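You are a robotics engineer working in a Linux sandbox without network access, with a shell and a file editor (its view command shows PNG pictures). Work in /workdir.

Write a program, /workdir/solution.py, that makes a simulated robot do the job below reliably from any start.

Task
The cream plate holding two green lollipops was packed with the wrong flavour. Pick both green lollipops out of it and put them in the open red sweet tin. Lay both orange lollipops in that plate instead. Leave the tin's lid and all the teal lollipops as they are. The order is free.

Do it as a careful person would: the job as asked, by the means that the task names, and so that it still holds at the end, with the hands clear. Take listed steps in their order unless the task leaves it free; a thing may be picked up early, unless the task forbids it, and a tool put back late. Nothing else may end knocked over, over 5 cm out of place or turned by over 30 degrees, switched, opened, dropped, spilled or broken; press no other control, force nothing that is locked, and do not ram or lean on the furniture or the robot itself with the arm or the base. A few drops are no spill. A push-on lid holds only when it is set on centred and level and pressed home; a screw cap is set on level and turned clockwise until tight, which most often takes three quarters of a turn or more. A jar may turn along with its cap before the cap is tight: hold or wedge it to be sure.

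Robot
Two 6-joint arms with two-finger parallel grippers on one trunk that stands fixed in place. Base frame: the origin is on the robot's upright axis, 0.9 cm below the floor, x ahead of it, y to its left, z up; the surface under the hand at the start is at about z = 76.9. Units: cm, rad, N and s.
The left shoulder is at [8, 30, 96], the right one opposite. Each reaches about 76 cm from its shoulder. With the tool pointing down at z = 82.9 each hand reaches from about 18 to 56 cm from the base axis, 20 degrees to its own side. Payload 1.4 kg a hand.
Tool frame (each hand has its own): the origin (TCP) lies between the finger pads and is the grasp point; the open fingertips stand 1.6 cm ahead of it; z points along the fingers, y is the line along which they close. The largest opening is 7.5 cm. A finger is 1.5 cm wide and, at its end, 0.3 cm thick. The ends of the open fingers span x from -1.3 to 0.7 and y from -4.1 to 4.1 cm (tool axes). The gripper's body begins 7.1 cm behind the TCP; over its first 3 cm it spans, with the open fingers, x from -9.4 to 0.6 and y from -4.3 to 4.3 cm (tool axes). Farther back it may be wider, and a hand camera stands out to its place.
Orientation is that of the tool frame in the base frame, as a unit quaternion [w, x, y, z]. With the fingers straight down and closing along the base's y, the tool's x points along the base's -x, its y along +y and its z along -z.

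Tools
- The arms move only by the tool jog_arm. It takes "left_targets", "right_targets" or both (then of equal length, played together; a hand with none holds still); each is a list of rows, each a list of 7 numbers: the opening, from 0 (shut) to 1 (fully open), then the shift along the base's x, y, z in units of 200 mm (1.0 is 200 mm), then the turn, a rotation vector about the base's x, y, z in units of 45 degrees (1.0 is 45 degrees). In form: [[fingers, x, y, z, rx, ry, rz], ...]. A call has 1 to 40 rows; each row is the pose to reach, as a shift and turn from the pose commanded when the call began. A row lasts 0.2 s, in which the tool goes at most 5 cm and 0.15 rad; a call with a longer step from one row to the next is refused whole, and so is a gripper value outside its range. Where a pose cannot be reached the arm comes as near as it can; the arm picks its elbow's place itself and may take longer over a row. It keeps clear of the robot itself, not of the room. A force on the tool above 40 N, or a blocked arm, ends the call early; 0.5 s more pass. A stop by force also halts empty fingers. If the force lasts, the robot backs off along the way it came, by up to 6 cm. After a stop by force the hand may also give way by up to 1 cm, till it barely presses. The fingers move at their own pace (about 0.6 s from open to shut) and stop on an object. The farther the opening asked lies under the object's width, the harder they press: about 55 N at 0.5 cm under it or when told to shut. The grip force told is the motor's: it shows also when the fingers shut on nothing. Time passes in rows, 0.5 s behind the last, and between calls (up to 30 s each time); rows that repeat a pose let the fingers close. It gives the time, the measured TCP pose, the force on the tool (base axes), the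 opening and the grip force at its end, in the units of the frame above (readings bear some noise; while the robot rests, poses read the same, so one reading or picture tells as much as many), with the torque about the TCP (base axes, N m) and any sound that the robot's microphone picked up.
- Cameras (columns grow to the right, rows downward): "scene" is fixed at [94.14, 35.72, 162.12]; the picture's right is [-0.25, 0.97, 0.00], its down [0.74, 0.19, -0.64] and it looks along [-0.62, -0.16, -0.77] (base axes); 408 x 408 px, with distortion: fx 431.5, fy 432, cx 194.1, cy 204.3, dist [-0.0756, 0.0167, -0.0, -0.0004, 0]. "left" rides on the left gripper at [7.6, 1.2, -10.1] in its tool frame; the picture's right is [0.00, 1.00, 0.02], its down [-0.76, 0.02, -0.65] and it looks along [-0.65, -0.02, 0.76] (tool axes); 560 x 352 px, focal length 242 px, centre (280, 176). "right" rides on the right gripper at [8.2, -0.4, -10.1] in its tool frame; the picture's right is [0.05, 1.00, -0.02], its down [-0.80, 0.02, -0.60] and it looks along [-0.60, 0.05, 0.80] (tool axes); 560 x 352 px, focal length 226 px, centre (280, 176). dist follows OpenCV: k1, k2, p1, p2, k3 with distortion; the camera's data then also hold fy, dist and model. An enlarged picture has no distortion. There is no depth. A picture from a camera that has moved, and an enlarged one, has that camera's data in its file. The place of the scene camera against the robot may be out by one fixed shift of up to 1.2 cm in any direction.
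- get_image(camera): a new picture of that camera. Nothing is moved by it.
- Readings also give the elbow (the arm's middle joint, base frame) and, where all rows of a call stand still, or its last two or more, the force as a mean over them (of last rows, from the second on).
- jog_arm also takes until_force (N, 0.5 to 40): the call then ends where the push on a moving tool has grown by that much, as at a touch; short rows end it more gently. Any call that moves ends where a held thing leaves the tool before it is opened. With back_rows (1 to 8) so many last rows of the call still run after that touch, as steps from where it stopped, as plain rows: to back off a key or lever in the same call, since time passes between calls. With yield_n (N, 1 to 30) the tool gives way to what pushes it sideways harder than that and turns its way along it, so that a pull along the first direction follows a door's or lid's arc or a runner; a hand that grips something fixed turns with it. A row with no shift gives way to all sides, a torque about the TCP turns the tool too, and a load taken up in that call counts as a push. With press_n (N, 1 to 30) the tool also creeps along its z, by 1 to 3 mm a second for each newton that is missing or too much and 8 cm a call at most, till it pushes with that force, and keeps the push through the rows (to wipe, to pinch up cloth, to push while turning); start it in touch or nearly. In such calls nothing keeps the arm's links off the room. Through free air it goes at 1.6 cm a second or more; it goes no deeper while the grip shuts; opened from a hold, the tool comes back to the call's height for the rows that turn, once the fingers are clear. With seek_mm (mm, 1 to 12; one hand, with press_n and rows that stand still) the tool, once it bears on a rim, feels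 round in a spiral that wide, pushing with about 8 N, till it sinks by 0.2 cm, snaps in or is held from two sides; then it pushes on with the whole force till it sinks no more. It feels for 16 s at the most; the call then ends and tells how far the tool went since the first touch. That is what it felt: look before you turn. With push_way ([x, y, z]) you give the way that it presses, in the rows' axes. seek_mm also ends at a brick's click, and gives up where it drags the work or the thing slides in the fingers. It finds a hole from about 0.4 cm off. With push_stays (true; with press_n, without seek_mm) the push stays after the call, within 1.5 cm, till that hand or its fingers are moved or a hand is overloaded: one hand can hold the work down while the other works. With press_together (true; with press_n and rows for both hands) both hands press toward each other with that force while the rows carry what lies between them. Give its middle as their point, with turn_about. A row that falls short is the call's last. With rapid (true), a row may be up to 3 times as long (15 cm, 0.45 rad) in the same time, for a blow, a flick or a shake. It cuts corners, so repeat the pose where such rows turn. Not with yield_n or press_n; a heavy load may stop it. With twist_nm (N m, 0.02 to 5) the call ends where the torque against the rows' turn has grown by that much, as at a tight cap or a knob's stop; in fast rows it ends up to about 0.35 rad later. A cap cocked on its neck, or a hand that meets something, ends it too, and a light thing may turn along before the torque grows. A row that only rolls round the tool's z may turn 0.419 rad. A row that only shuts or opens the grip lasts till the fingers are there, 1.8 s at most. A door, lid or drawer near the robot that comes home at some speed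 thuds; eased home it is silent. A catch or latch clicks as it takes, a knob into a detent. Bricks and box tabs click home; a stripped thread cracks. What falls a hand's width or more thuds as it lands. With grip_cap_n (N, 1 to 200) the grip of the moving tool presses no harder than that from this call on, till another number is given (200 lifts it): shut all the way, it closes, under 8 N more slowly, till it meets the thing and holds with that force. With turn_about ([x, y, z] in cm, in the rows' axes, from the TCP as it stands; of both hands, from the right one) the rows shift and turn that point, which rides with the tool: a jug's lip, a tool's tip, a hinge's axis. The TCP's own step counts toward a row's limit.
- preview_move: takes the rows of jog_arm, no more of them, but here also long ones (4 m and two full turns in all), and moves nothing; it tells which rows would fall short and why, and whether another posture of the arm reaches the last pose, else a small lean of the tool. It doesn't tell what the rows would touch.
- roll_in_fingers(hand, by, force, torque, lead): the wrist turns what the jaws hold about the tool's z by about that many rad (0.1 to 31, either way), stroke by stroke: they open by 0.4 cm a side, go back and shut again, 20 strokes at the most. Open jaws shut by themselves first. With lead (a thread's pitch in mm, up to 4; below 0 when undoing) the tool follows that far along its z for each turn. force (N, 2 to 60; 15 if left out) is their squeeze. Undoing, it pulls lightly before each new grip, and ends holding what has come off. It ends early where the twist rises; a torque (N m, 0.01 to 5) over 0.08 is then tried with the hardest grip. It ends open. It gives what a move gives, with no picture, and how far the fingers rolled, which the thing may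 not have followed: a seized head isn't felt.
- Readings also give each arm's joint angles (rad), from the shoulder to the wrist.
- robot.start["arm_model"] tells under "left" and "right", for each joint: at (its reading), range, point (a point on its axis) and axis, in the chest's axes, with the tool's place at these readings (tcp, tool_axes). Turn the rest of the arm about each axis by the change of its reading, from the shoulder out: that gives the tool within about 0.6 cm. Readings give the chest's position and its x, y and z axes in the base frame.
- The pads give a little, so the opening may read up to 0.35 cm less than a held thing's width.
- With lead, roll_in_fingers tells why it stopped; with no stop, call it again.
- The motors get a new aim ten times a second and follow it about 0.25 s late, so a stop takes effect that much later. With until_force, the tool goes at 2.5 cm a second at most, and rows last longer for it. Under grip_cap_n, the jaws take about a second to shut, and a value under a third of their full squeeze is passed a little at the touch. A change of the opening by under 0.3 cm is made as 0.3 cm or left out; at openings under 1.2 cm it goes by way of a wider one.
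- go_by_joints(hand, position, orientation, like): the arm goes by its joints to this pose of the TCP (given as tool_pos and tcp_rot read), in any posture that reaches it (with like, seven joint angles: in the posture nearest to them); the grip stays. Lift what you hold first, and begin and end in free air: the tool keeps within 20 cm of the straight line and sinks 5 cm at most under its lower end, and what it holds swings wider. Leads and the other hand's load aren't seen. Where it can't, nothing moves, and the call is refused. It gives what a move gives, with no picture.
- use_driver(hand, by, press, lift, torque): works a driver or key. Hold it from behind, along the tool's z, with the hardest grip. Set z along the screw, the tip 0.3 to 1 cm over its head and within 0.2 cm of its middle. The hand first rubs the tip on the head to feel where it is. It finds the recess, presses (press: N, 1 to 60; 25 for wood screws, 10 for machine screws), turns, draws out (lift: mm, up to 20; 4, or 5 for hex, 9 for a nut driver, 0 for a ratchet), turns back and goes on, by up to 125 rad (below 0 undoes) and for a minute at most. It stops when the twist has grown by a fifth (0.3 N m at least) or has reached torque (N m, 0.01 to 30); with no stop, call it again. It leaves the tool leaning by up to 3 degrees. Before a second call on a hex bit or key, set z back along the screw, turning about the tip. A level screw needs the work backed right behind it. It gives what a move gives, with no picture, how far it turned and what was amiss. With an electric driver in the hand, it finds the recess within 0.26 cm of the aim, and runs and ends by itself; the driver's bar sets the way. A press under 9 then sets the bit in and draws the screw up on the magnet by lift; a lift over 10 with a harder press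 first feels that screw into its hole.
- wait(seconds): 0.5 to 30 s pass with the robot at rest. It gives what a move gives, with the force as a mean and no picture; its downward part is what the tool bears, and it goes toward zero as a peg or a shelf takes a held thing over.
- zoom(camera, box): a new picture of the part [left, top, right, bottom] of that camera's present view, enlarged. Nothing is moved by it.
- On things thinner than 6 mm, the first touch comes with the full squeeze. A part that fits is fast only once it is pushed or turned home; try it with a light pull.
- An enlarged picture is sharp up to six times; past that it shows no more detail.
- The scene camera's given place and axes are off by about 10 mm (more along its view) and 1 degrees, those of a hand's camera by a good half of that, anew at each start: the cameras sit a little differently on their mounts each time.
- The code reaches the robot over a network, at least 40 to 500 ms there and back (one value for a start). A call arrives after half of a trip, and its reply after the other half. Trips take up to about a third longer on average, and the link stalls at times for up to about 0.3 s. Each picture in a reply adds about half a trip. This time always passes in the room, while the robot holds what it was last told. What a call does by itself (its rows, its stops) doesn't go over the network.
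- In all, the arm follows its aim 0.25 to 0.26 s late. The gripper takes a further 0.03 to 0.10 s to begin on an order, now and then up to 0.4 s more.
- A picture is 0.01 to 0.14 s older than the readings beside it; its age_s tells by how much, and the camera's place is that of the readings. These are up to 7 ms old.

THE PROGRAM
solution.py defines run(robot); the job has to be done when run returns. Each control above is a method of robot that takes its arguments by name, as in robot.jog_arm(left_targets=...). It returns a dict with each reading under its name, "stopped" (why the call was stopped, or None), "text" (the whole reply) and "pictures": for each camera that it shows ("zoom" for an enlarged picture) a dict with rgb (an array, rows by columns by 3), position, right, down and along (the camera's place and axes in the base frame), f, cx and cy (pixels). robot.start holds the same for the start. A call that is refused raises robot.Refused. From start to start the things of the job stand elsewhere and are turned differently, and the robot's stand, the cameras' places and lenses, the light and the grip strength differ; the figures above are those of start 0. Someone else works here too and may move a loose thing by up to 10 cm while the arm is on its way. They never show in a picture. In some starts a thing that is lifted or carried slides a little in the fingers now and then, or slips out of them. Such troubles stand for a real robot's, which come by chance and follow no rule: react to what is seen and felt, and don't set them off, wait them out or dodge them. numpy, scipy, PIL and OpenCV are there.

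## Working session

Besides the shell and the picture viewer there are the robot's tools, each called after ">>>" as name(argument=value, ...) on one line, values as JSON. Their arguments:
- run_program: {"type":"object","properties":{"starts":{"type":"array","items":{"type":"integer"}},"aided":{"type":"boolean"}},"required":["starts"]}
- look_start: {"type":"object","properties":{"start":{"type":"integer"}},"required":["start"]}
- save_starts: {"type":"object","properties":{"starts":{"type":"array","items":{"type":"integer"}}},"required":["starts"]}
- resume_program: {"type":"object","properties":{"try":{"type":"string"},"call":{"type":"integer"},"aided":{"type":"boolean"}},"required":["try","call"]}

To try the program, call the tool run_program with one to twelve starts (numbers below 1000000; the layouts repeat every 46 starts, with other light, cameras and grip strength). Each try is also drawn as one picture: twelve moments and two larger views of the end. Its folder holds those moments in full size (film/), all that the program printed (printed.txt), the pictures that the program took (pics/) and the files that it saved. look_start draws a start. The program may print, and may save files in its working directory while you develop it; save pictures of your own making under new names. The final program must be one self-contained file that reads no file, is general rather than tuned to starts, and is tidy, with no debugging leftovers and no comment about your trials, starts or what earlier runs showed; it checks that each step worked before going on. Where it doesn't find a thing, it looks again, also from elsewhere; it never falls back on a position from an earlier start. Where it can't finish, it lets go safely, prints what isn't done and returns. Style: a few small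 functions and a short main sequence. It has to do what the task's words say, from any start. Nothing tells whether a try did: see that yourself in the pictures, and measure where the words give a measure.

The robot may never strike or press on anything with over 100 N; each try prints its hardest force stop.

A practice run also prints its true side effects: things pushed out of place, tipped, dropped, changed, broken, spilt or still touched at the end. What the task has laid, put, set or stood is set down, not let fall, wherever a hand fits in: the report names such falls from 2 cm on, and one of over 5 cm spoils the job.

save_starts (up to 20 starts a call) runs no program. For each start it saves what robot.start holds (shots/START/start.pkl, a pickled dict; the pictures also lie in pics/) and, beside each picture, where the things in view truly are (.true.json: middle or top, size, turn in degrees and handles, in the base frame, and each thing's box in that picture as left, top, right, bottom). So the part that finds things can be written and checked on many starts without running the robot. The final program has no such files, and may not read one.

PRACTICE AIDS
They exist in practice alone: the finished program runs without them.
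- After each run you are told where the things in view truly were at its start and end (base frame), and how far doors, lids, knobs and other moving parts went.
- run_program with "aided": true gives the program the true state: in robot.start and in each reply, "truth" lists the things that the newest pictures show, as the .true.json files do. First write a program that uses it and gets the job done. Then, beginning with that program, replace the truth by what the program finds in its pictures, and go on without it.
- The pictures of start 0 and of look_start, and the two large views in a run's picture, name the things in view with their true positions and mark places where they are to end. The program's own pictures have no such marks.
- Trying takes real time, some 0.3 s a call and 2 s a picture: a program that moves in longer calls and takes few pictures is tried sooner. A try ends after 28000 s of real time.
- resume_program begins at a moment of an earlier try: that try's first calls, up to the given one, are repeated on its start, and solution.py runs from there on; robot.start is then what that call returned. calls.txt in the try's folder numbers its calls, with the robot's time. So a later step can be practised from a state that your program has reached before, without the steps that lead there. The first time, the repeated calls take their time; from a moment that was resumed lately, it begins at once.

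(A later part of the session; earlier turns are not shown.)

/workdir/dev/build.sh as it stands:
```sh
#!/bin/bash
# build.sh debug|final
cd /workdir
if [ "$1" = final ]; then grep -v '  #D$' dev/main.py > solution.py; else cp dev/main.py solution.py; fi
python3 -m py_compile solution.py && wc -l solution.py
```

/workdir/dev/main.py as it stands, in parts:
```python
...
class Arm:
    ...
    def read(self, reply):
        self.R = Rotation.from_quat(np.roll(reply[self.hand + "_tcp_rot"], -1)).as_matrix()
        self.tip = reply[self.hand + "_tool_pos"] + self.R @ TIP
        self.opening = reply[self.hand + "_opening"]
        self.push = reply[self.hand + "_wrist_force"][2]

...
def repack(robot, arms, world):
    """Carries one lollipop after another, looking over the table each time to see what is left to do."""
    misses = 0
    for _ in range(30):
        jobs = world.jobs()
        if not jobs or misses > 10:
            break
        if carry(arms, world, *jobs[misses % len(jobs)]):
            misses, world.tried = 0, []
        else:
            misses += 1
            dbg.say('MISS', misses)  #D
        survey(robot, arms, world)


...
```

```bash
cd /workdir && grep -vE "TRUE|WORLD (left|right)|seen" runs/033_start168/log.txt | sed 's/plate.* g \[/g [/' | cut -c1-160
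```

```text
  366 camera error [-0.11  0.7   0.8 ]
  379 camera error [ 0.63 -0.12 -0.75]
  384 WORLD scene g [] o [(79.1, -21.5, 77.0, 340), (59.2, -2.3, 77.0, 140)] free 9
  429 plan orange [ 79.06 -21.47  76.97  -0.34] ('right', 116, 'nearer') [180.   0.  55.] cost 20.4
  449   press [-7.  0.  0.] 0.3/0.2/2.6 0.1/0.0/2.0 0.1/0.2/0.3 0.1/0.4/0.7 0.1/0.6/1.2 0.0/0.8/1.9 0.0/1.0/3.6
  452   slid [-5.23  0.17 -0.61] 2.2
  452 MISS 1
  461 WORLD scene g [] o [(78.4, -21.5, 78.0, 341), (59.4, -2.3, 78.1, 140)] free 9
  510 plan orange [ 78.45 -21.5   78.04  -0.34] ('right', 14, 'nearer') [  0.  10. -45.] cost 18.6
  516 plan orange [ 78.82 -21.71  79.03  -0.41] ('right', 13, 'nearer') [  0.  10. -55.] cost 20.0
  534   press [-7.  0.  0.] -0.1/0.2/1.0 -0.2/0.3/2.6 -0.2/0.4/2.4 -0.3/0.4/4.7 -0.3/0.6/4.0 -0.3/0.8/3.9 -0.3/1.1/5.4
  537   slid [-4.8   0.02 -0.57] 1.0
  537 MISS 2
  546 WORLD scene g [] o [(76.3, -21.7, 78.4, 340), (59.1, -2.3, 78.5, 140)] free 9
  593 plan orange [ 76.29 -21.7   78.38  -0.35] ('right', 141, 'nearer') [180.  18.  45.] cost 13.9
  614   press [-7.  0.  0.] 0.4/0.0/1.9 0.4/0.2/1.8 0.4/0.6/2.8 0.4/0.7/2.3 0.4/1.0/1.9 0.4/1.0/3.4 0.3/1.1/4.9
  616   slid [-4.88  0.7  -0.64] 1.3
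  616 MISS 3
  626 WORLD scene g [] o [(77.9, -21.6, 78.6, 340), (59.8, -2.3, 78.7, 140)] free 9
  670 plan orange [ 77.89 -21.56  78.65   5.94] ('right', 40, 'nearer') [  0.  25. -45.] cost 17.1
  689   press [-7.  0.  0.] 0.5/1.0/3.2 0.2/0.8/2.3 0.1/0.7/2.0 -0.1/0.7/3.1 -0.0/0.4/2.4 -0.1/0.2/2.5 -0.1/0.0/3.5
  692   slid [-5.87 -0.08 -0.7 ] 0.6
  692 MISS 4
  700 WORLD scene g [] o [(75.8, -22.0, 78.6, 339), (60.0, -2.6, 78.7, 140)] free 9
  743 plan orange [ 75.75 -21.98  78.65   5.92] ('right', 2, 'nearer') [  0.   0. -38.] cost 12.0
  749 plan orange [ 76.09 -21.6   78.83   5.85] ('right', 115, 'nearer') [180.   0.  45.] cost 13.2
  771   press [-7.  0.  0.] 0.9/0.1/1.5 0.8/0.3/1.9 0.2/0.2/0.2 0.2/0.4/1.8 0.2/0.4/1.3 0.1/0.4/3.5 0.0/0.4/5.7
  774   slid [-5.36  0.06 -0.52] 0.3
  774 MISS 5
  782 WORLD scene g [] o [(76.3, -22.0, 78.6, 337), (60.2, -2.6, 78.6, 140)] free 9
  826 plan orange [ 76.33 -21.98  78.57  -0.41] ('right', 14, 'nearer') [  0.  10. -45.] cost 13.6
  846   press [-7.  0.  0.] 0.2/0.3/1.7 0.1/0.5/2.9 0.1/0.5/1.5 0.0/0.5/2.8 0.0/0.5/2.6 -0.0/0.6/2.8 -0.1/0.8/4.1
  849   slid [-4.76  0.16 -0.29] 0.6
  849 MISS 6
  858 WORLD scene g [] o [(76.1, -21.9, 78.4, 335), (59.8, -2.4, 78.5, 140)] free 9
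  905 plan orange [ 76.13 -21.92  78.43   5.84] ('right', 140, 'nearer') [180.  18.  38.] cost 13.7
  913 plan orange [ 77.22 -21.57  78.92   5.77] ('right', 141, 'nearer') [180.  18.  45.] cost 15.9
  929   press [-7.  0.  0.] 0.4/0.6/-0.3 0.3/0.5/0.1 0.3/0.5/1.2 0.2/0.5/3.3 0.2/0.5/3.7 0.2/0.6/3.5 0.1/0.8/4.2
  932   slid [-4.82  0.37 -0.16] 1.0
  932 MISS 7
  942 WORLD scene g [] o [(73.0, -22.6, 78.5, 337), (60.1, -2.4, 78.6, 140)] free 9
  985 plan orange [ 72.98 -22.58  78.54  -0.4 ] ('right', 2, 'nearer') [  0.   0. -38.] cost 10.6
 1002   press [-7.  0.  0.] 1.3/0.1/1.4 0.6/0.2/1.5 -0.0/0.2/1.3 -0.0/0.2/2.5 0.0/0.4/1.0 -0.1/0.6/4.5 -0.1/0.7/5.7
 1005   slid [-4.52  0.22 -0.29] 0.2
 1005 MISS 8
 1012 WORLD scene g [] o [(69.2, -22.6, 78.4, 339), (59.9, -2.2, 78.5, 140)] free 9
 1059 plan orange [ 69.18 -22.65  78.37  -0.37] ('right', 165, 'nearer') [180.  30.  30.] cost 7.5
 1079   press [-7.  0.  0.] 0.5/0.1/3.0 0.4/0.2/1.3 0.3/0.6/1.9 0.2/0.7/3.8 0.2/0.9/4.0 0.1/1.1/3.5 0.0/1.2/4.8
 1082   slid [-3.3   0.24 -0.02] 2.5
 1082 MISS 9
 1092 WORLD scene g [] o [(60.5, -2.3, 78.3, 140), (66.5, -23.1, 78.2, 334)] free 9
 1136 plan orange [ 66.53 -23.07  78.18   5.84] ('right', 125, 'nearer') [180.  10.  20.] cost 6.0
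 1152   press [-7.  0.  0.] 3.5/0.5/0.1 2.6/0.4/0.9 1.7/0.2/0.3 1.4/0.0/0.4 0.7/0.1/0.5 0.3/0.1/4.3 0.3/0.1/3.9
 1155   slid [-4.84 -0.02  0.04] 1.3
 1155 MISS 10
 1164 WORLD scene g [] o [(64.2, -23.5, 77.9, 335), (61.2, -2.4, 78.0, 140)] free 9
 1209 plan orange [ 64.16 -23.45  77.86  -0.44] ('right', 17, 'nearer') [  0.  10. -20.] cost 5.8
 1225   press [-7.  0.  0.] 2.0/0.0/1.1 1.0/0.0/2.5 0.4/0.1/1.6 -0.0/0.0/1.9 -0.1/0.2/3.4 -0.1/0.4/2.8 -0.2/0.6/6.6
 1228   slid [-3.59  0.29 -0.07] 3.0
 1228 MISS 11
 1235 WORLD scene g [] o [(59.0, -23.2, 77.6, 332), (60.6, -2.3, 77.7, 140)] free 9
```

```bash
cd /workdir && sed -i 's/if not jobs or misses > 10:/if not jobs or misses > 14:/; s/    for _ in range(30):\n        jobs/XX/' dev/main.py && dev/build.sh final && grep -nE "dbg|sys\b|open\(|truth|#D" solution.py; awk 'length>120' solution.py; python3 - <<'E'
import ast,re,collections
s=open('/workdir/solution.py').read(); t=ast.parse(s)
names=collections.Counter(re.findall(r'[A-Za-z_]\w*',s))
for n in ast.walk(t):
    if isinstance(n,(ast.FunctionDef,ast.ClassDef)) and names[n.name]<2: print('unused',n.name)
    if isinstance(n,ast.FunctionDef):
        st={x.id for x in ast.walk(n) if isinstance(x,ast.Name) and isinstance(x.ctx,ast.Store)}|{a.arg for a in n.args.args}
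        ld={x.id for x in ast.walk(n) if isinstance(x,ast.Name) and isinstance(x.ctx,ast.Load)}
        if st-ld-{'_'}: print(n.name,'unused locals',st-ld-{'_'})
        if n.end_lineno-n.lineno>26: print(n.name,n.end_lineno-n.lineno+1,'lines')
for n in t.body:
    if isinstance(n,ast.Assign):
        for x in ast.walk(n.targets[0]):
            if isinstance(x,ast.Name) and names[x.id]<2: print('unused const',x.id)
E
grep -n "#" solution.py; sed -n '/^def sight(/,$p' solution.py
```

```text
936 solution.py
approach 29 lines
hover 28 lines
unused run
13:# The robot. Points on the hand are in the tool frame.
23:# Balls (x, y, z, radius) that cover the camera, the gripper's body and the fingers.
29:# The things. Places on a lollipop are counted from its middle toward the end of its stick.
35:# First and last hue in degrees, and the saturations between which a pixel comes to count.
41:# ---------------------------------------------------------------- geometry
109:# ---------------------------------------------------------------- seeing
149:    saturation *= 1 + 0.3 * ramp(value, 0.9, 1)  # overexposure pales a colour
337:# ---------------------------------------------------------------- moving
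460:# ---------------------------------------------------------------- planning
465:# Fingers that lean far sideways get the stick by their very ends, and may squeeze it out.
467:# The cost of setting a lollipop down under another lean than it was taken with, which leaves it aslant.
494:    blind = in_tin & (LEANS[:, 0] == 0)  # without the half turn the wrapper hides the tin from the camera
618:# ---------------------------------------------------------------- surveying
716:# ---------------------------------------------------------------- carrying
759:    offset = at_height(1.1 * R[2, 1] * R[:, 1], low_finger)  # the lower finger has to sweep the stick in
def sight(arm, world, colour, pose):
    """That lollipop as the hand's camera sees it now, or None."""
    seen = [other for other in find_lollipops(arm.look(), colour, pose, 13, 2.0) if apart(other, world.tin) > TIN_RADIUS
            and all(apart(other, pose) < apart(other, laid) for laid in world.laid())]
    return min(seen, key=lambda other: apart(other, pose), default=None)


def approach(arms, world, colour, pose):
    """Brings a hand over the lollipop, looking and planning until both agree. Gives the plan and the pose seen."""
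    plan, close, pose = plan_pick(world, colour, pose), False, pose.copy()
    for looks in range(1, 8):
        if plan is None:
            return None, None
        arm, R = arms[plan[0]], pick_rotation(pose, *plan)
        low_finger = WIDE / 2 * abs(R[2, 1])
        if close:
            arm.move(vantage(pose, R, 17, 3 + low_finger), R)
        else:
            for other in arms.values():
                if other is not arm:
                    other.park()
            arm.travel(vantage(pose, R, 24, 9 + low_finger), R, world.plate[2] + 15)
        seen = sight(arm, world, colour, pose)
        if seen is None:
            break
        error = seen[:3] - pose[:3]
        if any(apart(pose, middle) < radius + 5 for middle, radius in world.vessels()):
            world.shift(error)
        elif apart(seen, pose) < 3.5:
            world.shift(error / 2)
        last, plan = plan, plan_pick(world, colour, seen, plan, loyalty=1.2 * looks)
        steady = plan == last and abs(wrap(seen[3] - pose[3])) < 0.3
        if steady and close and np.linalg.norm(error) < 2:
            return plan, seen
        pose, close = seen, steady and (not close or np.linalg.norm(error) < 4)
    return plan, None


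def straddle(arm, colour, pose, R):
    """Sets the open fingertips down astride the stick, anew while they are seen to be off. Gives the pose, or None."""
    low_finger = arm.gap / 2 * abs(R[2, 1])
    offset = at_height(1.1 * R[2, 1] * R[:, 1], low_finger)  # the lower finger has to sweep the stick in
    for _ in range(3):
        point = grip_point(pose) + offset
        arm.move(point + 3.5 * UP, R)
        if not arm.lower(point, 2.5) and arm.tip[2] > point[2] + 1.5:
            return None
        floor = arm.tip[2] - low_finger - 0.7 * abs(R[2, 0])
        view, guess = arm.look(), np.r_[pose[:2], floor + THICKNESS / 2, pose[3:]]
        quality, seen = fit(view, lollipop_score(view, colour, pose), guess, (0.7, 0.7, 0.3, 0.1, 0.03, 0.03))
        error = (grip_point(seen) + offset - arm.tip) @ turn("Z", pose[3])
        if quality < 0.5:
            break
        pose = seen
        if (np.abs(error[:2]) < (0.8, 0.6)).all():
            break
    return pose


def take(arm, colour, pose, lean, gap):
    """Pinches the stick off the surface and lifts it. Gives the wrapper's middle in the hand, or None."""
    arm.gap, R = gap, hand_rotation(pose[3], LEANS[lean])
    pose = straddle(arm, colour, pose, R)
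    if pose is None:
        return None
    for narrower in (1.3, 0):
        rise = (arm.gap - narrower) / 2 * abs(R[2, 1])
        arm.gap = narrower
        arm.move(arm.aim - (0.05 + rise) * UP)
    arm.grip(0)
    point = grip_point(pose)
    stick = heading(pose[3])
    head = ((along(pose, HEAD_AT) - arm.tip) @ stick * stick + THICKNESS / 2 * UP) @ arm.R
    arm.move(at_height(arm.aim, point[2] + 4), step=2)
    return head if arm.holds() else None


def slide(arm, world, pose, R):
    """Draws a lollipop nearer over the table, with the shut fingertips on the far half of its wrapper."""
    way = nearer_spot(world, pose)[:3] - pose[:3]
    point = along(pose, HEAD_AT) - way / 6 + THICKNESS / 2 * UP
    arm.gap = 0
    arm.move(point + 3 * UP, R)
    if arm.lower(point, 2.5):
        arm.move(arm.aim + way - 0.7 * UP, step=0.7)


def droops(arm, view, lean):
    """Whether the wrapper has swung down in the fingers, which turns the stick's pale end out of its place."""
    stick, _, up = (arm.R @ hand_rotation(0, LEANS[lean]).T).T
    rgb = view.sample(arm.tip + 0.3 * up + np.linspace(1.4, 2.1, 8)[:, None, None] * stick
                      + np.linspace(-0.35, 0.35, 11)[:, None] * arm.R[:, 1])
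    paleness = np.nan_to_num(rgb.min(-1) / (rgb.max(-1) + 1e-3), nan=1)
    return np.percentile(paleness, 25, axis=0).max() < 0.55


def has_moved(robot, world, place):
    """Looks whether someone has moved the plate or the tin since the survey, and follows it if so."""
    view = View(robot.get_image(camera="scene")["pictures"]["scene"], world.scene_error)
    foot = getattr(world, place)
    seen = find_vessel(view, place, foot, (12, 12), 0.2)
    if seen is None or apart(seen, foot) < 2:
        return False
    for point in [foot] + (world.laid() if place == "plate" else []):
        point[:3] += seen - foot
    return True


def hover(arm, world, colour, lean, place, head):
    """Brings the lollipop over its spot, looking and planning until both agree. Gives spot and rotation, or None."""
    height = CARRY_HEIGHT
    for _ in range(6):
        put = plan_put(world, arm.hand, lean, spots_for(world, colour, place))
        if put is None:
            break
        spot, R = put
        over = at_height(along(spot, HEAD_AT) - R @ head, world.plate[2] + height)
        arm.travel(over, R, over[2])
        if arm.blocked or not arm.holds():
            break
        if place != "table" and height == CARRY_HEIGHT and has_moved(arm.robot, world, place):
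            continue
        if place != "tin":
            return put
        view = arm.look()
        seen = find_vessel(view, "tin", world.tin, (6, 6), 1.2, least=0.55)
        if seen is None or droops(arm, view, lean):
            break
        error = seen - world.tin
        world.shift(error)
        world.tin[:], spot[:3] = seen, spot[:3] + error
        if np.linalg.norm(error) < 1.5:
            if height < CARRY_HEIGHT:
                return put
            height = TIN_HEIGHT + 3.5
    return None


def release(arm, world):
    arm.grip(1.6)
    arm.move(at_height(arm.aim, world.plate[2] + 12), step=2)


def set_down(arm, world, spot, R, head):
    """Lays the lollipop on that spot and lets go. Tells whether the hand got there; if not, it holds on."""
    tip, in_tin = along(spot, HEAD_AT) - R @ head, apart(spot, world.tin) < TIN_RADIUS
    if not in_tin:
        tip[2] = max(tip[2], grip_point(spot)[2])
        arm.travel(at_height(tip, world.plate[2] + 6), R, world.plate[2] + CARRY_HEIGHT)
    if not arm.holds() or apart(arm.tip, tip) > 4:
        return False
    if arm.lower(tip, -0.45 if in_tin else 6, gently=in_tin):
        arm.ease_off()
    elif arm.holds() and arm.tip[2] > tip[2] + 1.5:
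        return False
    release(arm, world)
    return True


def let_go(arm, world):
    """Lowers what the hand still holds onto whatever is below."""
    if arm.holds():
        arm.lower(at_height(arm.tip, world.plate[2]), 3)
        release(arm, world)


def carry(arms, world, colour, pose):
    """Takes a lollipop to where it belongs or to the table for a better grip, or else back. Tells if it got there."""
    plan, pose = approach(arms, world, colour, pose)
    if plan is None:
        return False
    hand, lean, place = plan
    world.tried.append((hand, lean))
    arm = arms[hand]
    if pose is None:
        return False
    if place == "nearer":
        slide(arm, world, pose, pick_rotation(pose, *plan))
        return False
    head = take(arm, colour, pose, lean, NARROW if world.in_plate(pose) and abs(LEANS[lean, 2]) < 0.3 else AJAR)
    if head is None:
        return False
    put = hover(arm, world, colour, lean, place, head)
    done = put is not None and set_down(arm, world, *put, head)
    if not done and arm.holds():
        set_down(arm, world, pose, hand_rotation(pose[3], LEANS[lean]), head)
        let_go(arm, world)
    world.tinned += done and place == "tin"
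    return done


def repack(robot, arms, world):
    """Carries one lollipop after another, looking over the table each time to see what is left to do."""
    misses = 0
    for _ in range(30):
        jobs = world.jobs()
        if not jobs or misses > 14:
            break
        if carry(arms, world, *jobs[misses % len(jobs)]):
            misses, world.tried = 0, []
        else:
            misses += 1
        survey(robot, arms, world)


def run(robot):
    arms, world = {hand: Arm(robot, hand) for hand in SHOULDER}, World()
    try:
        for arm in arms.values():
            arm.park()
        for arm in arms.values():
            arm.calibrate()
        survey(robot, arms, world)
        repack(robot, arms, world)
    except robot.Refused as refusal:
        print("The robot refused a call:", refusal)
        for arm in arms.values():
            let_go(arm, world)
    print("Not done: " + "; ".join(world.undone()) + "." if world.undone() else "Done.")
```

>>> run_program(starts=[36,37,38,39,40,41,42,43,44,45])

```text
start 36: the program ran to its end; ended at 338 s after 310 calls; force stops 0; side effects: none; picture: runs/034_start36/film.png
truly, at the start (base frame, cm): lollipop middle [50.2, 12.2, 76.4], turned 4.0 degrees; tin top [46.0, 31.2, 75.8], turned -90.0 degrees; lollipop middle [50.7, 7.0, 76.4], turned 5.0 degrees; lollipop middle [41.2, -14.8, 75.8], turned 89.0 degrees; plate middle [49.0, 9.5, 77.1], turned -85.0 degrees; lollipop middle [62.6, -9.8, 75.8], turned 161.0 degrees; lollipop middle [46.1, 32.5, 79.4], turned 140.0 degrees; sweet tin middle [46.0, 31.2, 79.4], turned -90.0 degrees; lollipop middle [46.3, 29.7, 78.6], turned -135.0 degrees; lollipop middle [45.8, 31.9, 77.8], turned 160.0 degrees; lollipop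 middle [45.8, 30.3, 77.0], turned -155.0 degrees; lollipop middle [45.7, 31.2, 76.2], turned -180.0 degrees
truly, at the end (base frame, cm): lollipop middle [45.5, 31.6, 81.0], turned 158.0 degrees; tin top [46.0, 31.2, 75.8], turned -90.0 degrees; lollipop middle [45.8, 31.7, 80.2], turned 158.0 degrees; lollipop middle [46.5, 6.4, 76.6], turned 151.0 degrees; plate middle [49.1, 9.8, 77.1], turned -84.0 degrees; lollipop middle [48.0, 11.5, 76.3], turned -167.0 degrees; lollipop gift pack middle [34.6, -62.7, 89.4], turned -12.0 degrees; sweet tin middle [46.0, 31.2, 79.4], turned -90.0 degrees; lollipop middle [46.2, 32.6, 79.4], turned 141.0 degrees; lollipop gift pack middle [35.0, -62.4, 85.4], turned 173.0 degrees; lollipop middle [46.3, 29.8, 78.6], turned -135.0 degrees; lollipop middle [45.8, 31.9, 77.8], turned 160.0 degrees; lollipop middle [45.9, 30.4, 77.0], turned -155.0 degrees; lollipop gift pack middle [35.2, -61.9, 81.4], turned -17.0 degrees; lollipop middle [45.7, 31.2, 76.2], turned -180.0 degrees; lollipop gift pack middle [35.4, -61.9, 77.4], turned 173.0 degrees
Done.

start 37: the program ran to its end; ended at 129 s after 93 calls; force stops 0; side effects: none; picture: runs/034_start37/film.png
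truly, at the start (base frame, cm): lollipop middle [62.8, 0.0, 78.0], turned 8.0 degrees; tin top [64.1, 20.3, 77.3], turned -93.0 degrees; lollipop middle [64.5, -4.5, 77.9], turned 15.0 degrees; lollipop middle [55.5, -37.2, 77.3], turned -90.0 degrees; plate middle [62.4, -2.3, 78.6], turned -75.0 degrees; lollipop middle [66.2, -21.2, 77.3], turned -128.0 degrees; sweet tin middle [64.1, 20.3, 80.9], turned -93.0 degrees; lollipop middle [64.3, 21.6, 80.9], turned 137.0 degrees; lollipop middle [64.3, 18.9, 80.1], turned -138.0 degrees; lollipop gift pack middle [67.0, -63.9, 90.9], turned -13.0 degrees; lollipop gift pack middle [66.2, -64.1, 82.9], turned 152.0 degrees; lollipop gift pack middle [67.3, -63.1, 94.9], turned 160.0 degrees; lollipop gift pack middle [67.0, -64.2, 86.9], turned 172.0 degrees; lollipop gift pack middle [67.5, -62.6, 98.9], turned -8.0 degrees; lollipop gift pack middle [65.3, -64.9, 78.9], turned 162.0 degrees
truly, at the end (base frame, cm): lollipop middle [62.8, 0.0, 78.0], turned 8.0 degrees; tin top [64.1, 20.3, 77.3], turned -93.0 degrees; lollipop middle [64.5, -4.5, 77.9], turned 15.0 degrees; lollipop middle [55.5, -37.2, 77.3], turned -90.0 degrees; plate middle [62.4, -2.3, 78.6], turned -75.0 degrees; lollipop middle [66.2, -21.2, 77.3], turned -128.0 degrees; lollipop gift pack middle [35.3, -75.7, 90.9], turned -48.0 degrees; lollipop gift pack middle [35.6, -75.5, 86.9], turned 137.0 degrees
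Not done: not both green lollipops are known to be in the tin; not both orange lollipops are in the plate.

start 38: the program ran to its end; ended at 499 s after 379 calls; force stops 0; side effects: none; picture: runs/034_start38/film.png
truly, at the start (base frame, cm): lollipop middle [54.5, 12.7, 77.2], turned -14.0 degrees; lollipop middle [53.3, 7.6, 77.2], turned -13.0 degrees; lollipop middle [54.1, -16.3, 76.6], turned 43.0 degrees; plate middle [52.4, 10.5, 77.9], turned -103.0 degrees; lollipop middle [66.0, -14.7, 76.6], turned 99.0 degrees; sweet tin middle [51.3, 33.7, 80.2], turned -91.0 degrees; lollipop middle [51.5, 35.0, 80.2], turned 139.0 degrees; lollipop gift pack middle [41.5, -67.5, 90.2], turned -61.0 degrees; lollipop gift pack middle [41.7, -67.3, 86.2], turned 124.0 degrees; lollipop gift pack middle [42.1, -67.0, 82.2], turned -66.0 degrees; lollipop gift pack middle [42.1, -67.0, 78.2], turned 124.0 degrees
truly, at the end (base frame, cm): lollipop middle [51.0, 33.7, 80.9], turned 171.0 degrees; lollipop middle [51.2, 33.6, 81.7], turned 172.0 degrees; lollipop middle [49.4, 8.1, 77.2], turned 137.0 degrees; plate middle [52.4, 9.9, 77.9], turned -104.0 degrees; lollipop middle [53.3, 11.9, 77.0], turned 143.0 degrees; sweet tin middle [51.3, 33.7, 80.2], turned -91.0 degrees; lollipop middle [51.5, 35.0, 80.1], turned 139.0 degrees; lollipop middle [51.6, 32.3, 79.3], turned -136.0 degrees; lollipop middle [51.1, 34.4, 78.5], turned 159.0 degrees; lollipop middle [51.2, 32.9, 77.7], turned -156.0 degrees; lollipop gift pack middle [41.5, -67.5, 90.2], turned -61.0 degrees; lollipop middle [51.0, 33.7, 76.9], turned 179.0 degrees; lollipop gift pack middle [41.7, -67.3, 86.2], turned 124.0 degrees; lollipop gift pack middle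 [42.1, -67.0, 82.2], turned -66.0 degrees; lollipop gift pack middle [42.1, -67.0, 78.2], turned 124.0 degrees
Done.

start 39: the program ran to its end; ended at 425 s after 302 calls; force stops 0; side effects: none; picture: runs/034_start39/film.png
truly, at the start (base frame, cm): lollipop middle [50.4, 26.1, 77.2], turned 5.0 degrees; tin top [45.1, 46.4, 76.7], turned -93.0 degrees; lollipop middle [50.3, 20.4, 77.4], turned -6.0 degrees; lollipop middle [38.9, -2.2, 76.7], turned -86.0 degrees; plate middle [49.7, 23.3, 78.0], turned -91.0 degrees; lollipop middle [46.4, -12.9, 76.7], turned -88.0 degrees; lollipop gift pack middle [34.2, -62.3, 78.3], turned 177.0 degrees; lollipop middle [45.3, 47.7, 80.3], turned 137.0 degrees; sweet tin middle [45.1, 46.4, 80.3], turned -93.0 degrees; lollipop middle [45.3, 44.9, 79.5], turned -138.0 degrees; lollipop middle [44.9, 47.1, 78.7], turned 157.0 degrees; lollipop middle [44.9, 45.5, 77.9], turned -158.0 degrees; lollipop middle [44.8, 46.4, 77.1], turned 177.0 degrees; lollipop gift pack middle [61.3, -61.2, 90.3], turned 2.0 degrees; lollipop gift pack middle [61.3, -61.5, 86.3], turned -173.0 degrees; lollipop gift pack middle [60.5, -61.6, 82.3], turned 167.0 degrees
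truly, at the end (base frame, cm): lollipop middle [44.8, 46.7, 81.1], turned 147.0 degrees; lollipop middle [44.5, 46.8, 81.9], turned 148.0 degrees; lollipop middle [50.2, 21.3, 77.2], turned 4.0 degrees; plate middle [49.8, 23.3, 78.0], turned -91.0 degrees; lollipop middle [49.9, 26.7, 77.4], turned 5.0 degrees; lollipop gift pack middle [34.1, -63.1, 90.3], turned -8.0 degrees; sweet tin middle [45.1, 46.4, 80.3], turned -93.0 degrees; lollipop gift pack middle [34.1, -62.8, 86.3], turned 177.0 degrees; lollipop gift pack middle [34.2, -62.4, 82.3], turned -13.0 degrees; lollipop gift pack middle [34.2, -62.3, 78.3], turned 177.0 degrees; lollipop gift pack middle [61.4, -59.8, 98.3], turned 7.0 degrees
Done.

start 40: the program ran to its end; ended at 447 s after 322 calls; force stops 0; side effects: none; picture: runs/034_start40/film.png
truly, at the start (base frame, cm): lollipop middle [56.7, 12.8, 77.1], turned -13.0 degrees; tin top [50.2, 31.4, 76.5], turned -92.0 degrees; lollipop middle [55.6, 7.6, 77.1], turned -12.0 degrees; lollipop middle [58.9, -8.8, 76.5], turned -12.0 degrees; plate middle [54.7, 10.5, 77.8], turned -102.0 degrees; lollipop middle [58.6, -28.6, 76.5], turned -106.0 degrees; lollipop gift pack middle [39.3, -66.4, 82.1], turned -19.0 degrees; lollipop gift pack middle [39.2, -67.2, 90.1], turned -14.0 degrees; lollipop gift pack middle [39.3, -66.9, 86.1], turned 171.0 degrees; lollipop gift pack middle [39.3, -66.4, 78.1], turned 171.0 degrees; sweet tin middle [50.2, 31.4, 80.1], turned -92.0 degrees; lollipop middle [50.4, 32.7, 80.1], turned 138.0 degrees; lollipop middle [50.4, 30.0, 79.3], turned -137.0 degrees; lollipop middle [50.0, 32.1, 78.5], turned 158.0 degrees; lollipop middle [50.0, 30.6, 77.7], turned -157.0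 degrees
truly, at the end (base frame, cm): lollipop middle [49.7, 31.6, 81.6], turned 172.0 degrees; tin top [50.2, 31.4, 76.5], turned -91.0 degrees; lollipop middle [49.9, 31.9, 80.8], turned 170.0 degrees; lollipop middle [53.1, 7.4, 77.2], turned -32.0 degrees; plate middle [54.9, 10.8, 77.8], turned -100.0 degrees; lollipop middle [57.1, 10.5, 76.9], turned -69.0 degrees; sweet tin middle [50.2, 31.4, 80.1], turned -91.0 degrees; lollipop middle [50.4, 32.7, 80.0], turned 138.0 degrees; lollipop middle [50.4, 29.9, 79.2], turned -137.0 degrees; lollipop gift pack middle [39.2, -67.2, 90.1], turned -14.0 degrees; lollipop middle [50.0, 32.1, 78.4], turned 158.0 degrees; lollipop middle [50.0, 30.5, 77.6], turned -157.0 degrees; lollipop middle [49.8, 31.4, 76.9], turned 178.0 degrees; lollipop gift pack middle [39.3, -66.9, 86.1], turned 171.0 degrees; lollipop gift pack middle [39.3, -66.4, 82.1], turned -19.0 degrees; lollipop gift pack middle [39.3, -66.4, 78.1], turned 171.0 degrees
Done.

start 41: the program ran to its end; ended at 478 s after 371 calls; force stops 0; side effects: none; picture: runs/034_start41/film.png
truly, at the start (base frame, cm): lollipop middle [62.7, 12.6, 76.1], turned -8.0 degrees; tin top [55.5, 31.1, 75.5], turned -84.0 degrees; lollipop middle [62.0, 7.4, 76.1], turned -7.0 degrees; lollipop middle [51.6, -8.9, 75.5], turned -139.0 degrees; plate middle [60.9, 10.2, 76.8], turned -97.0 degrees; lollipop middle [64.9, -8.5, 75.5], turned 60.0 degrees; sweet tin middle [55.5, 31.1, 79.1], turned -84.0 degrees; lollipop middle [55.5, 32.4, 79.1], turned 146.0 degrees; lollipop middle [55.9, 29.7, 78.3], turned -129.0 degrees; lollipop middle [55.2, 31.8, 77.5], turned 166.0 degrees; lollipop middle [55.4, 30.2, 76.7], turned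 -149.0 degrees
truly, at the end (base frame, cm): lollipop middle [55.3, 31.0, 79.8], turned 173.0 degrees; lollipop middle [55.1, 31.1, 80.6], turned 174.0 degrees; lollipop middle [61.8, 7.2, 76.0], turned -137.0 degrees; plate middle [60.6, 9.7, 76.8], turned -99.0 degrees; lollipop middle [58.1, 11.3, 76.1], turned 61.0 degrees; sweet tin middle [55.5, 31.1, 79.1], turned -84.0 degrees; lollipop middle [55.6, 32.4, 79.0], turned 146.0 degrees; lollipop middle [55.9, 29.7, 78.2], turned -129.0 degrees; lollipop gift pack middle [53.2, -64.7, 89.1], turned 4.0 degrees; lollipop gift pack middle [53.2, -64.4, 85.1], turned -171.0 degrees; lollipop gift pack middle [53.1, -64.0, 81.1], turned -1.0 degrees
Done.

start 42: the program ran to its end; ended at 409 s after 301 calls; force stops 0; side effects: none; picture: runs/034_start42/film.png
truly, at the start (base frame, cm): lollipop middle [52.4, -5.2, 76.1], turned -70.0 degrees; tin top [43.9, 17.4, 75.4], turned -93.0 degrees; lollipop middle [47.5, -6.2, 76.0], turned -67.0 degrees; lollipop middle [32.5, -36.9, 75.4], turned -106.0 degrees; plate middle [49.4, -5.0, 76.7], turned -153.0 degrees; lollipop middle [54.4, -26.1, 75.4], turned 135.0 degrees; lollipop middle [44.1, 18.8, 79.0], turned 137.0 degrees; sweet tin middle [43.9, 17.4, 79.0], turned -93.0 degrees; lollipop middle [44.1, 16.0, 78.2], turned -138.0 degrees; lollipop middle [43.7, 18.2, 77.4], turned 157.0 degrees; lollipop middle [43.7, 16.6, 76.6], turned -158.0 degrees; lollipop middle [43.5, 17.5, 75.8], turned 177.0 degrees
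truly, at the end (base frame, cm): lollipop middle [42.9, 16.8, 79.4], turned -172.0 degrees; tin top [43.9, 17.4, 75.4], turned -93.0 degrees; lollipop middle [42.2, 14.9, 79.6], turned 164.0 degrees; lollipop middle [49.1, -8.4, 76.2], turned 3.0 degrees; plate middle [49.3, -5.2, 76.7], turned -152.0 degrees; lollipop middle [48.6, -4.1, 76.0], turned -179.0 degrees; lollipop gift pack middle [29.9, -65.0, 89.0], turned -62.0 degrees; lollipop gift pack middle [30.2, -64.8, 85.0], turned 123.0 degrees; lollipop gift pack middle [30.6, -64.6, 81.0], turned -67.0 degrees; sweet tin middle [43.9, 17.4, 79.0], turned -93.0 degrees; lollipop middle [44.6, 19.2, 79.1], turned 138.0 degrees; lollipop middle [44.5, 16.3, 78.2], turned -138.0 degrees; lollipop middle [44.0, 18.3, 77.4], turned 157.0 degrees; lollipop middle [43.9, 16.7, 76.6], turned -158.0 degrees; lollipop gift pack middle [30.6, -64.6, 77.0], turned 123.0 degrees; lollipop middle [43.6, 17.5, 75.8], turned 177.0 degrees
Done.

start 43: the program ran to its end; ended at 371 s after 257 calls; force stops 0; side effects: none; picture: runs/034_start43/film.png
truly, at the start (base frame, cm): lollipop middle [60.3, -6.6, 77.6], turned 161.0 degrees; tin top [66.4, 18.8, 77.0], turned -93.0 degrees; lollipop middle [61.9, -1.6, 77.6], turned 162.0 degrees; lollipop middle [55.8, -35.6, 77.0], turned -27.0 degrees; plate middle [62.5, -4.6, 78.3], turned 71.0 degrees; lollipop middle [72.3, -29.5, 77.0], turned -145.0 degrees; sweet tin middle [66.4, 18.8, 80.6], turned -93.0 degrees; lollipop middle [66.6, 20.1, 80.6], turned 137.0 degrees; lollipop middle [66.6, 17.3, 79.8], turned -138.0 degrees
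truly, at the end (base frame, cm): lollipop middle [66.7, 18.6, 81.4], turned 169.0 degrees; tin top [66.4, 18.8, 77.0], turned -93.0 degrees; lollipop middle [65.2, 19.1, 81.9], turned 166.0 degrees; lollipop middle [58.9, -6.3, 77.7], turned -66.0 degrees; plate middle [61.9, -4.3, 78.3], turned 73.0 degrees; lollipop middle [64.3, -5.4, 77.6], turned -104.0 degrees; lollipop gift pack middle [34.3, -75.3, 90.6], turned 18.0 degrees; lollipop gift pack middle [34.2, -75.0, 86.6], turned -157.0 degrees; lollipop gift pack middle [34.0, -74.6, 82.6], turned 13.0 degrees
Done.

start 44: the program ran to its end; ended at 419 s after 309 calls; force stops 0; side effects: none; picture: runs/034_start44/film.png
truly, at the start (base frame, cm): lollipop middle [45.5, 26.2, 77.4], turned -8.0 degrees; tin top [42.4, 45.3, 76.7], turned -88.0 degrees; lollipop middle [44.7, 21.0, 77.4], turned -7.0 degrees; lollipop middle [37.8, -10.8, 76.7], turned -79.0 degrees; plate middle [43.6, 23.8, 78.0], turned -98.0 degrees; lollipop middle [57.7, -9.7, 76.7], turned -127.0 degrees; lollipop middle [42.4, 46.6, 80.3], turned 142.0 degrees; sweet tin middle [42.4, 45.3, 80.3], turned -88.0 degrees; lollipop middle [42.7, 43.9, 79.5], turned -133.0 degrees; lollipop middle [42.1, 46.0, 78.7], turned 162.0 degrees; lollipop middle [42.2, 44.4, 77.9], turned -153.0 degrees; lollipop middle [42.0, 45.3, 77.1], turned -178.0 degrees; lollipop gift pack middle [42.3, -66.1, 82.3], turned -8.0 degrees; lollipop gift pack middle [42.3, -66.0, 78.3], turned -178.0 degrees; lollipop gift pack middle [69.1, -62.3, 90.3], turned 7.0 degrees; lollipop gift pack middle [69.1, -61.4, 94.3], turned -180.0 degrees
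truly, at the end (base frame, cm): lollipop middle [42.0, 45.7, 81.9], turned 178.0 degrees; lollipop middle [44.9, 22.6, 77.3], turned 44.0 degrees; plate middle [43.7, 24.4, 78.0], turned -96.0 degrees; lollipop middle [40.4, 24.0, 77.3], turned -96.0 degrees; sweet tin middle [42.4, 45.3, 80.3], turned -88.0 degrees; lollipop middle [42.7, 43.9, 79.5], turned -133.0 degrees; lollipop gift pack middle [42.3, -66.8, 90.3], turned -3.0 degrees; lollipop gift pack middle [42.3, -66.5, 86.3], turned -178.0 degrees; lollipop gift pack middle [42.3, -66.1, 82.3], turned -8.0 degrees; lollipop gift pack middle [42.3, -66.0, 78.3], turned -178.0 degrees
Done.

start 45: the program ran to its end; ended at 459 s after 358 calls; force stops 0; side effects: orange lolly was dropped, not set down; lollipop was let fall 15 cm into its place; picture: runs/034_start45/film.png
truly, at the start (base frame, cm): lollipop middle [61.5, -0.3, 77.9], turned -10.0 degrees; tin top [46.1, 25.8, 77.2], turned -91.0 degrees; lollipop middle [60.7, -5.5, 77.8], turned -9.0 degrees; lollipop middle [43.9, -20.9, 77.2], turned -86.0 degrees; plate middle [59.6, -2.7, 78.5], turned -99.0 degrees; lollipop middle [53.4, -22.4, 77.2], turned -99.0 degrees; lollipop middle [46.2, 27.1, 80.8], turned 139.0 degrees; sweet tin middle [46.1, 25.8, 80.8], turned -91.0 degrees; lollipop middle [46.3, 24.3, 80.0], turned -136.0 degrees; lollipop middle [45.9, 26.5, 79.2], turned 159.0 degrees; lollipop middle [45.9, 24.9, 78.4], turned -156.0 degrees; lollipop middle [45.8, 25.8, 77.6], turned 179.0 degrees; lid middle [66.5, 31.1, 79.0], turned -84.0 degrees; lollipop gift pack middle [39.3, -63.0, 82.8], turned 16.0 degrees; lollipop gift pack middle [39.6, -63.6, 90.8], turned 21.0 degrees; lollipop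 gift pack middle [39.4, -63.4, 86.8], turned -154.0 degrees
truly, at the end (base frame, cm): lollipop middle [46.3, 26.2, 82.4], turned 179.0 degrees; tin top [46.1, 25.8, 77.2], turned -91.0 degrees; lollipop middle [46.0, 26.0, 81.6], turned 179.0 degrees; lollipop middle [62.6, 0.1, 77.9], turned -40.0 degrees; plate middle [60.3, -2.2, 78.5], turned -98.0 degrees; lollipop middle [60.7, -5.3, 78.0], turned 150.0 degrees; lollipop gift pack middle [39.6, -63.6, 90.8], turned 21.0 degrees; sweet tin middle [46.1, 25.8, 80.8], turned -91.0 degrees; lollipop middle [46.6, 27.0, 80.8], turned 139.0 degrees; lollipop middle [46.6, 24.2, 80.0], turned -136.0 degrees; lollipop gift pack middle [39.4, -63.4, 86.8], turned -154.0 degrees; lollipop middle [46.0, 26.4, 79.2], turned 159.0 degrees; lollipop middle [46.0, 24.8, 78.4], turned -156.0 degrees; lollipop middle [45.8, 25.7, 77.6], turned 179.0 degrees; lollipop gift pack middle [39.3, -63.0, 82.8], turned 16.0 degrees; lollipop gift pack middle [39.2, -62.9, 78.8], turned -154.0 degrees
Done.
```

View /workdir/runs/034_start37/film.png

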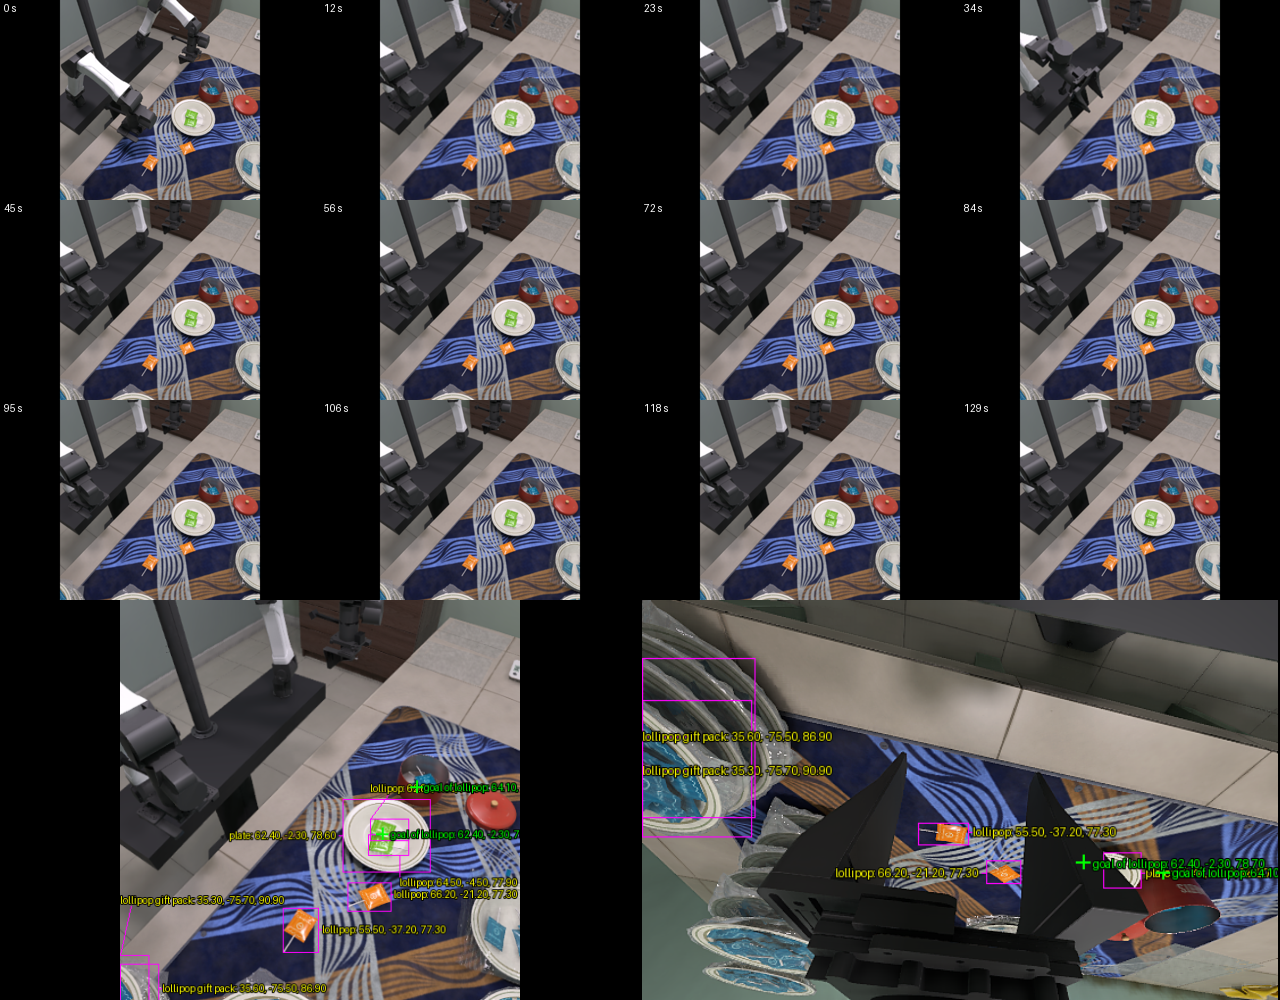

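View /workdir/runs/034_start45/film.png

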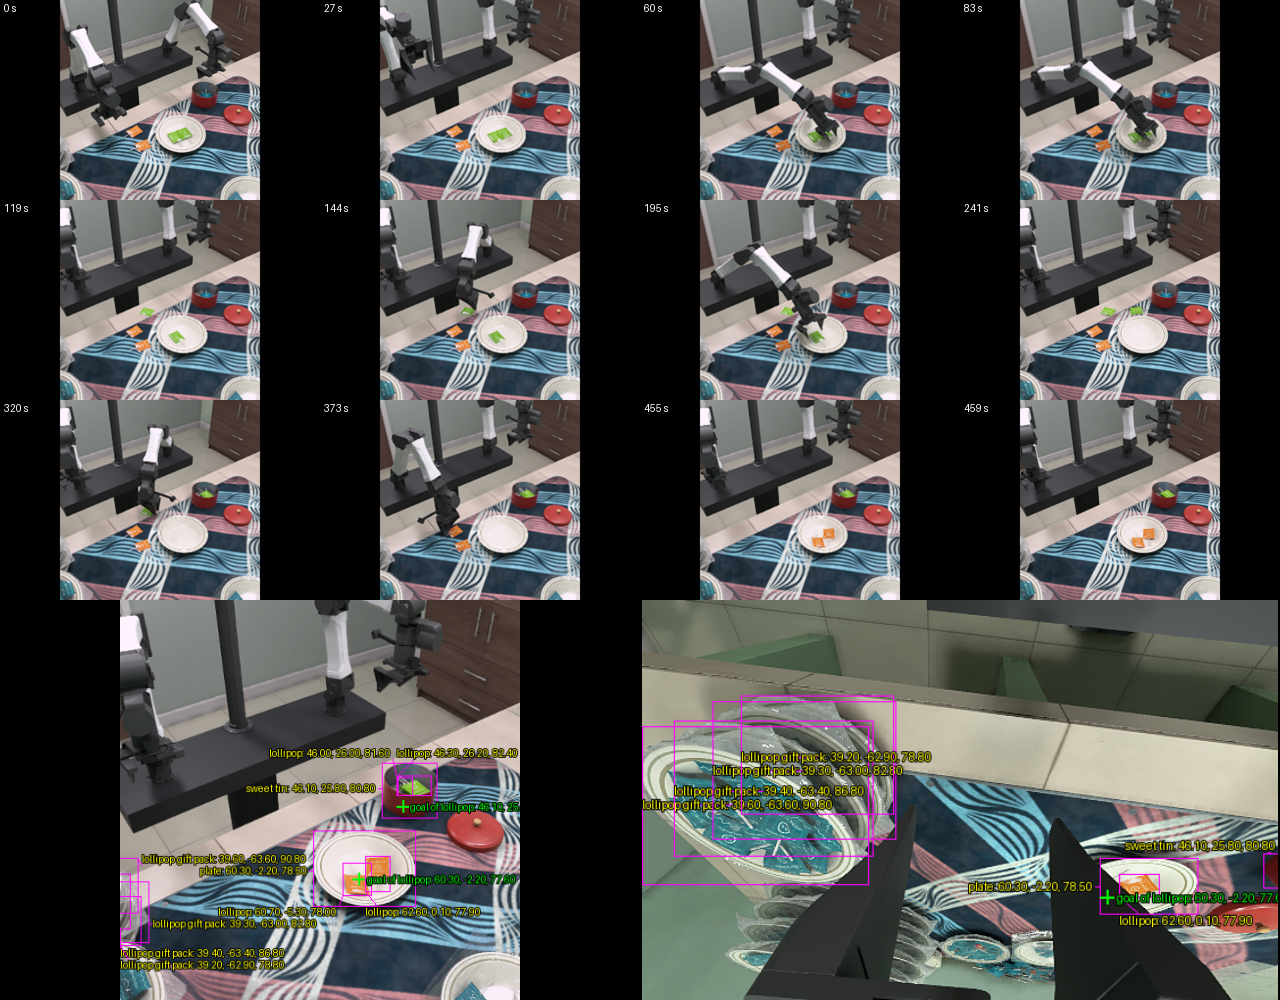

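```bash
cd /workdir && cp solution.py dev/final_034.py && cp dev/main.py dev/main_v7.py; ls runs/034_start45 runs/034_start45/pics | grep -v json | tr '\n' ' '; tail -5 runs/034_start45/calls.txt; grep -v "jog_arm$\|get_image$\|zoom$" runs/034_start45/calls.txt | head
```

```text
runs/034_start45: calls.txt film film.png pics printed.txt solution.py  runs/034_start45/pics: 000_left.png 000_right.png 000_scene.png 011_left.png 013_left.png 015_left.png 018_left.png 024_right.png 026_right.png 028_right.png 031_right.png 035_scene.png 036_zoom.png 037_zoom.png 038_zoom.png 043_right.png 046_right.png 056_right.png 069_right.png 082_right.png 116_scene.png 117_zoom.png 118_zoom.png 119_zoom.png 123_left.png 125_left.png 133_left.png 146_scene.png 147_zoom.png 148_zoom.png 149_zoom.png 153_right.png 157_right.png 160_right.png 164_right.png 169_right.png 173_right.png 176_right.png 183_right.png 216_scene.png 217_zoom.png 218_zoom.png 219_zoom.png 222_left.png 224_left.png 229_left.png 231_left.png 241_left.png 248_scene.png 249_left.png 251_left.png 271_scene.png 272_zoom.png 273_zoom.png 276_left.png 278_left.png 286_left.png 293_scene.png 294_left.png 296_left.png 312_scene.png 313_zoom.png 316_right.png 318_right.png 326_right.png 334_scene.png 341_scene.png 342_zoom.png 343_zoom.png 346_right.png 348_right.png 356_right.png 365_right.png 373_scene.png 395_scene.png 396_zoom.png 354 450.8 s jog_arm
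355 455.3 s jog_arm
356 457.0 s jog_arm
357 457.2 s get_image
358 458.7 s zoom
```

```bash
cd /workdir && grep -nE "get_image|zoom" runs/034_start45/calls.txt | tail -16; sed -n 296,316p runs/034_start45/calls.txt; python3 - <<'E'
import cv2,numpy as np
d='/workdir/runs/034_start45/pics/'
a=cv2.imread(d+'326_right.png'); b=cv2.imread(d+'334_scene.png'); c=cv2.imread(d+'341_scene.png')
b=cv2.resize(b[150:326,160:336],(352,352),interpolation=cv2.INTER_CUBIC); c=cv2.resize(c[150:326,160:336],(352,352),interpolation=cv2.INTER_CUBIC)
cv2.imwrite('/workdir/dev/m.png',np.hstack([a,b,c]))
E
dev/build.sh debug
```

```text
277:277 352.9 s get_image
278:278 354.3 s zoom
281:281 360.4 s get_image
283:283 363.2 s get_image
291:291 371.3 s get_image
298:298 380.6 s get_image
305:305 392.2 s get_image
306:306 393.8 s zoom
307:307 394.7 s zoom
310:310 400.6 s get_image
312:312 403.2 s get_image
320:320 410.9 s get_image
328:328 418.2 s get_image
336:336 431.5 s get_image
357:357 457.2 s get_image
358:358 458.7 s zoom
296 378.3 s jog_arm
297 380.4 s jog_arm
298 380.6 s get_image
299 382.1 s jog_arm
300 383.2 s jog_arm
301 384.5 s jog_arm
302 386.0 s jog_arm
303 390.5 s jog_arm
304 392.0 s jog_arm
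305 392.2 s get_image
306 393.8 s zoom
307 394.7 s zoom
308 399.3 s jog_arm
309 400.4 s jog_arm
310 400.6 s get_image
311 403.1 s jog_arm
312 403.2 s get_image
313 405.2 s jog_arm
314 406.2 s jog_arm
315 407.1 s jog_arm
316 408.0 s jog_arm
960 solution.py
```

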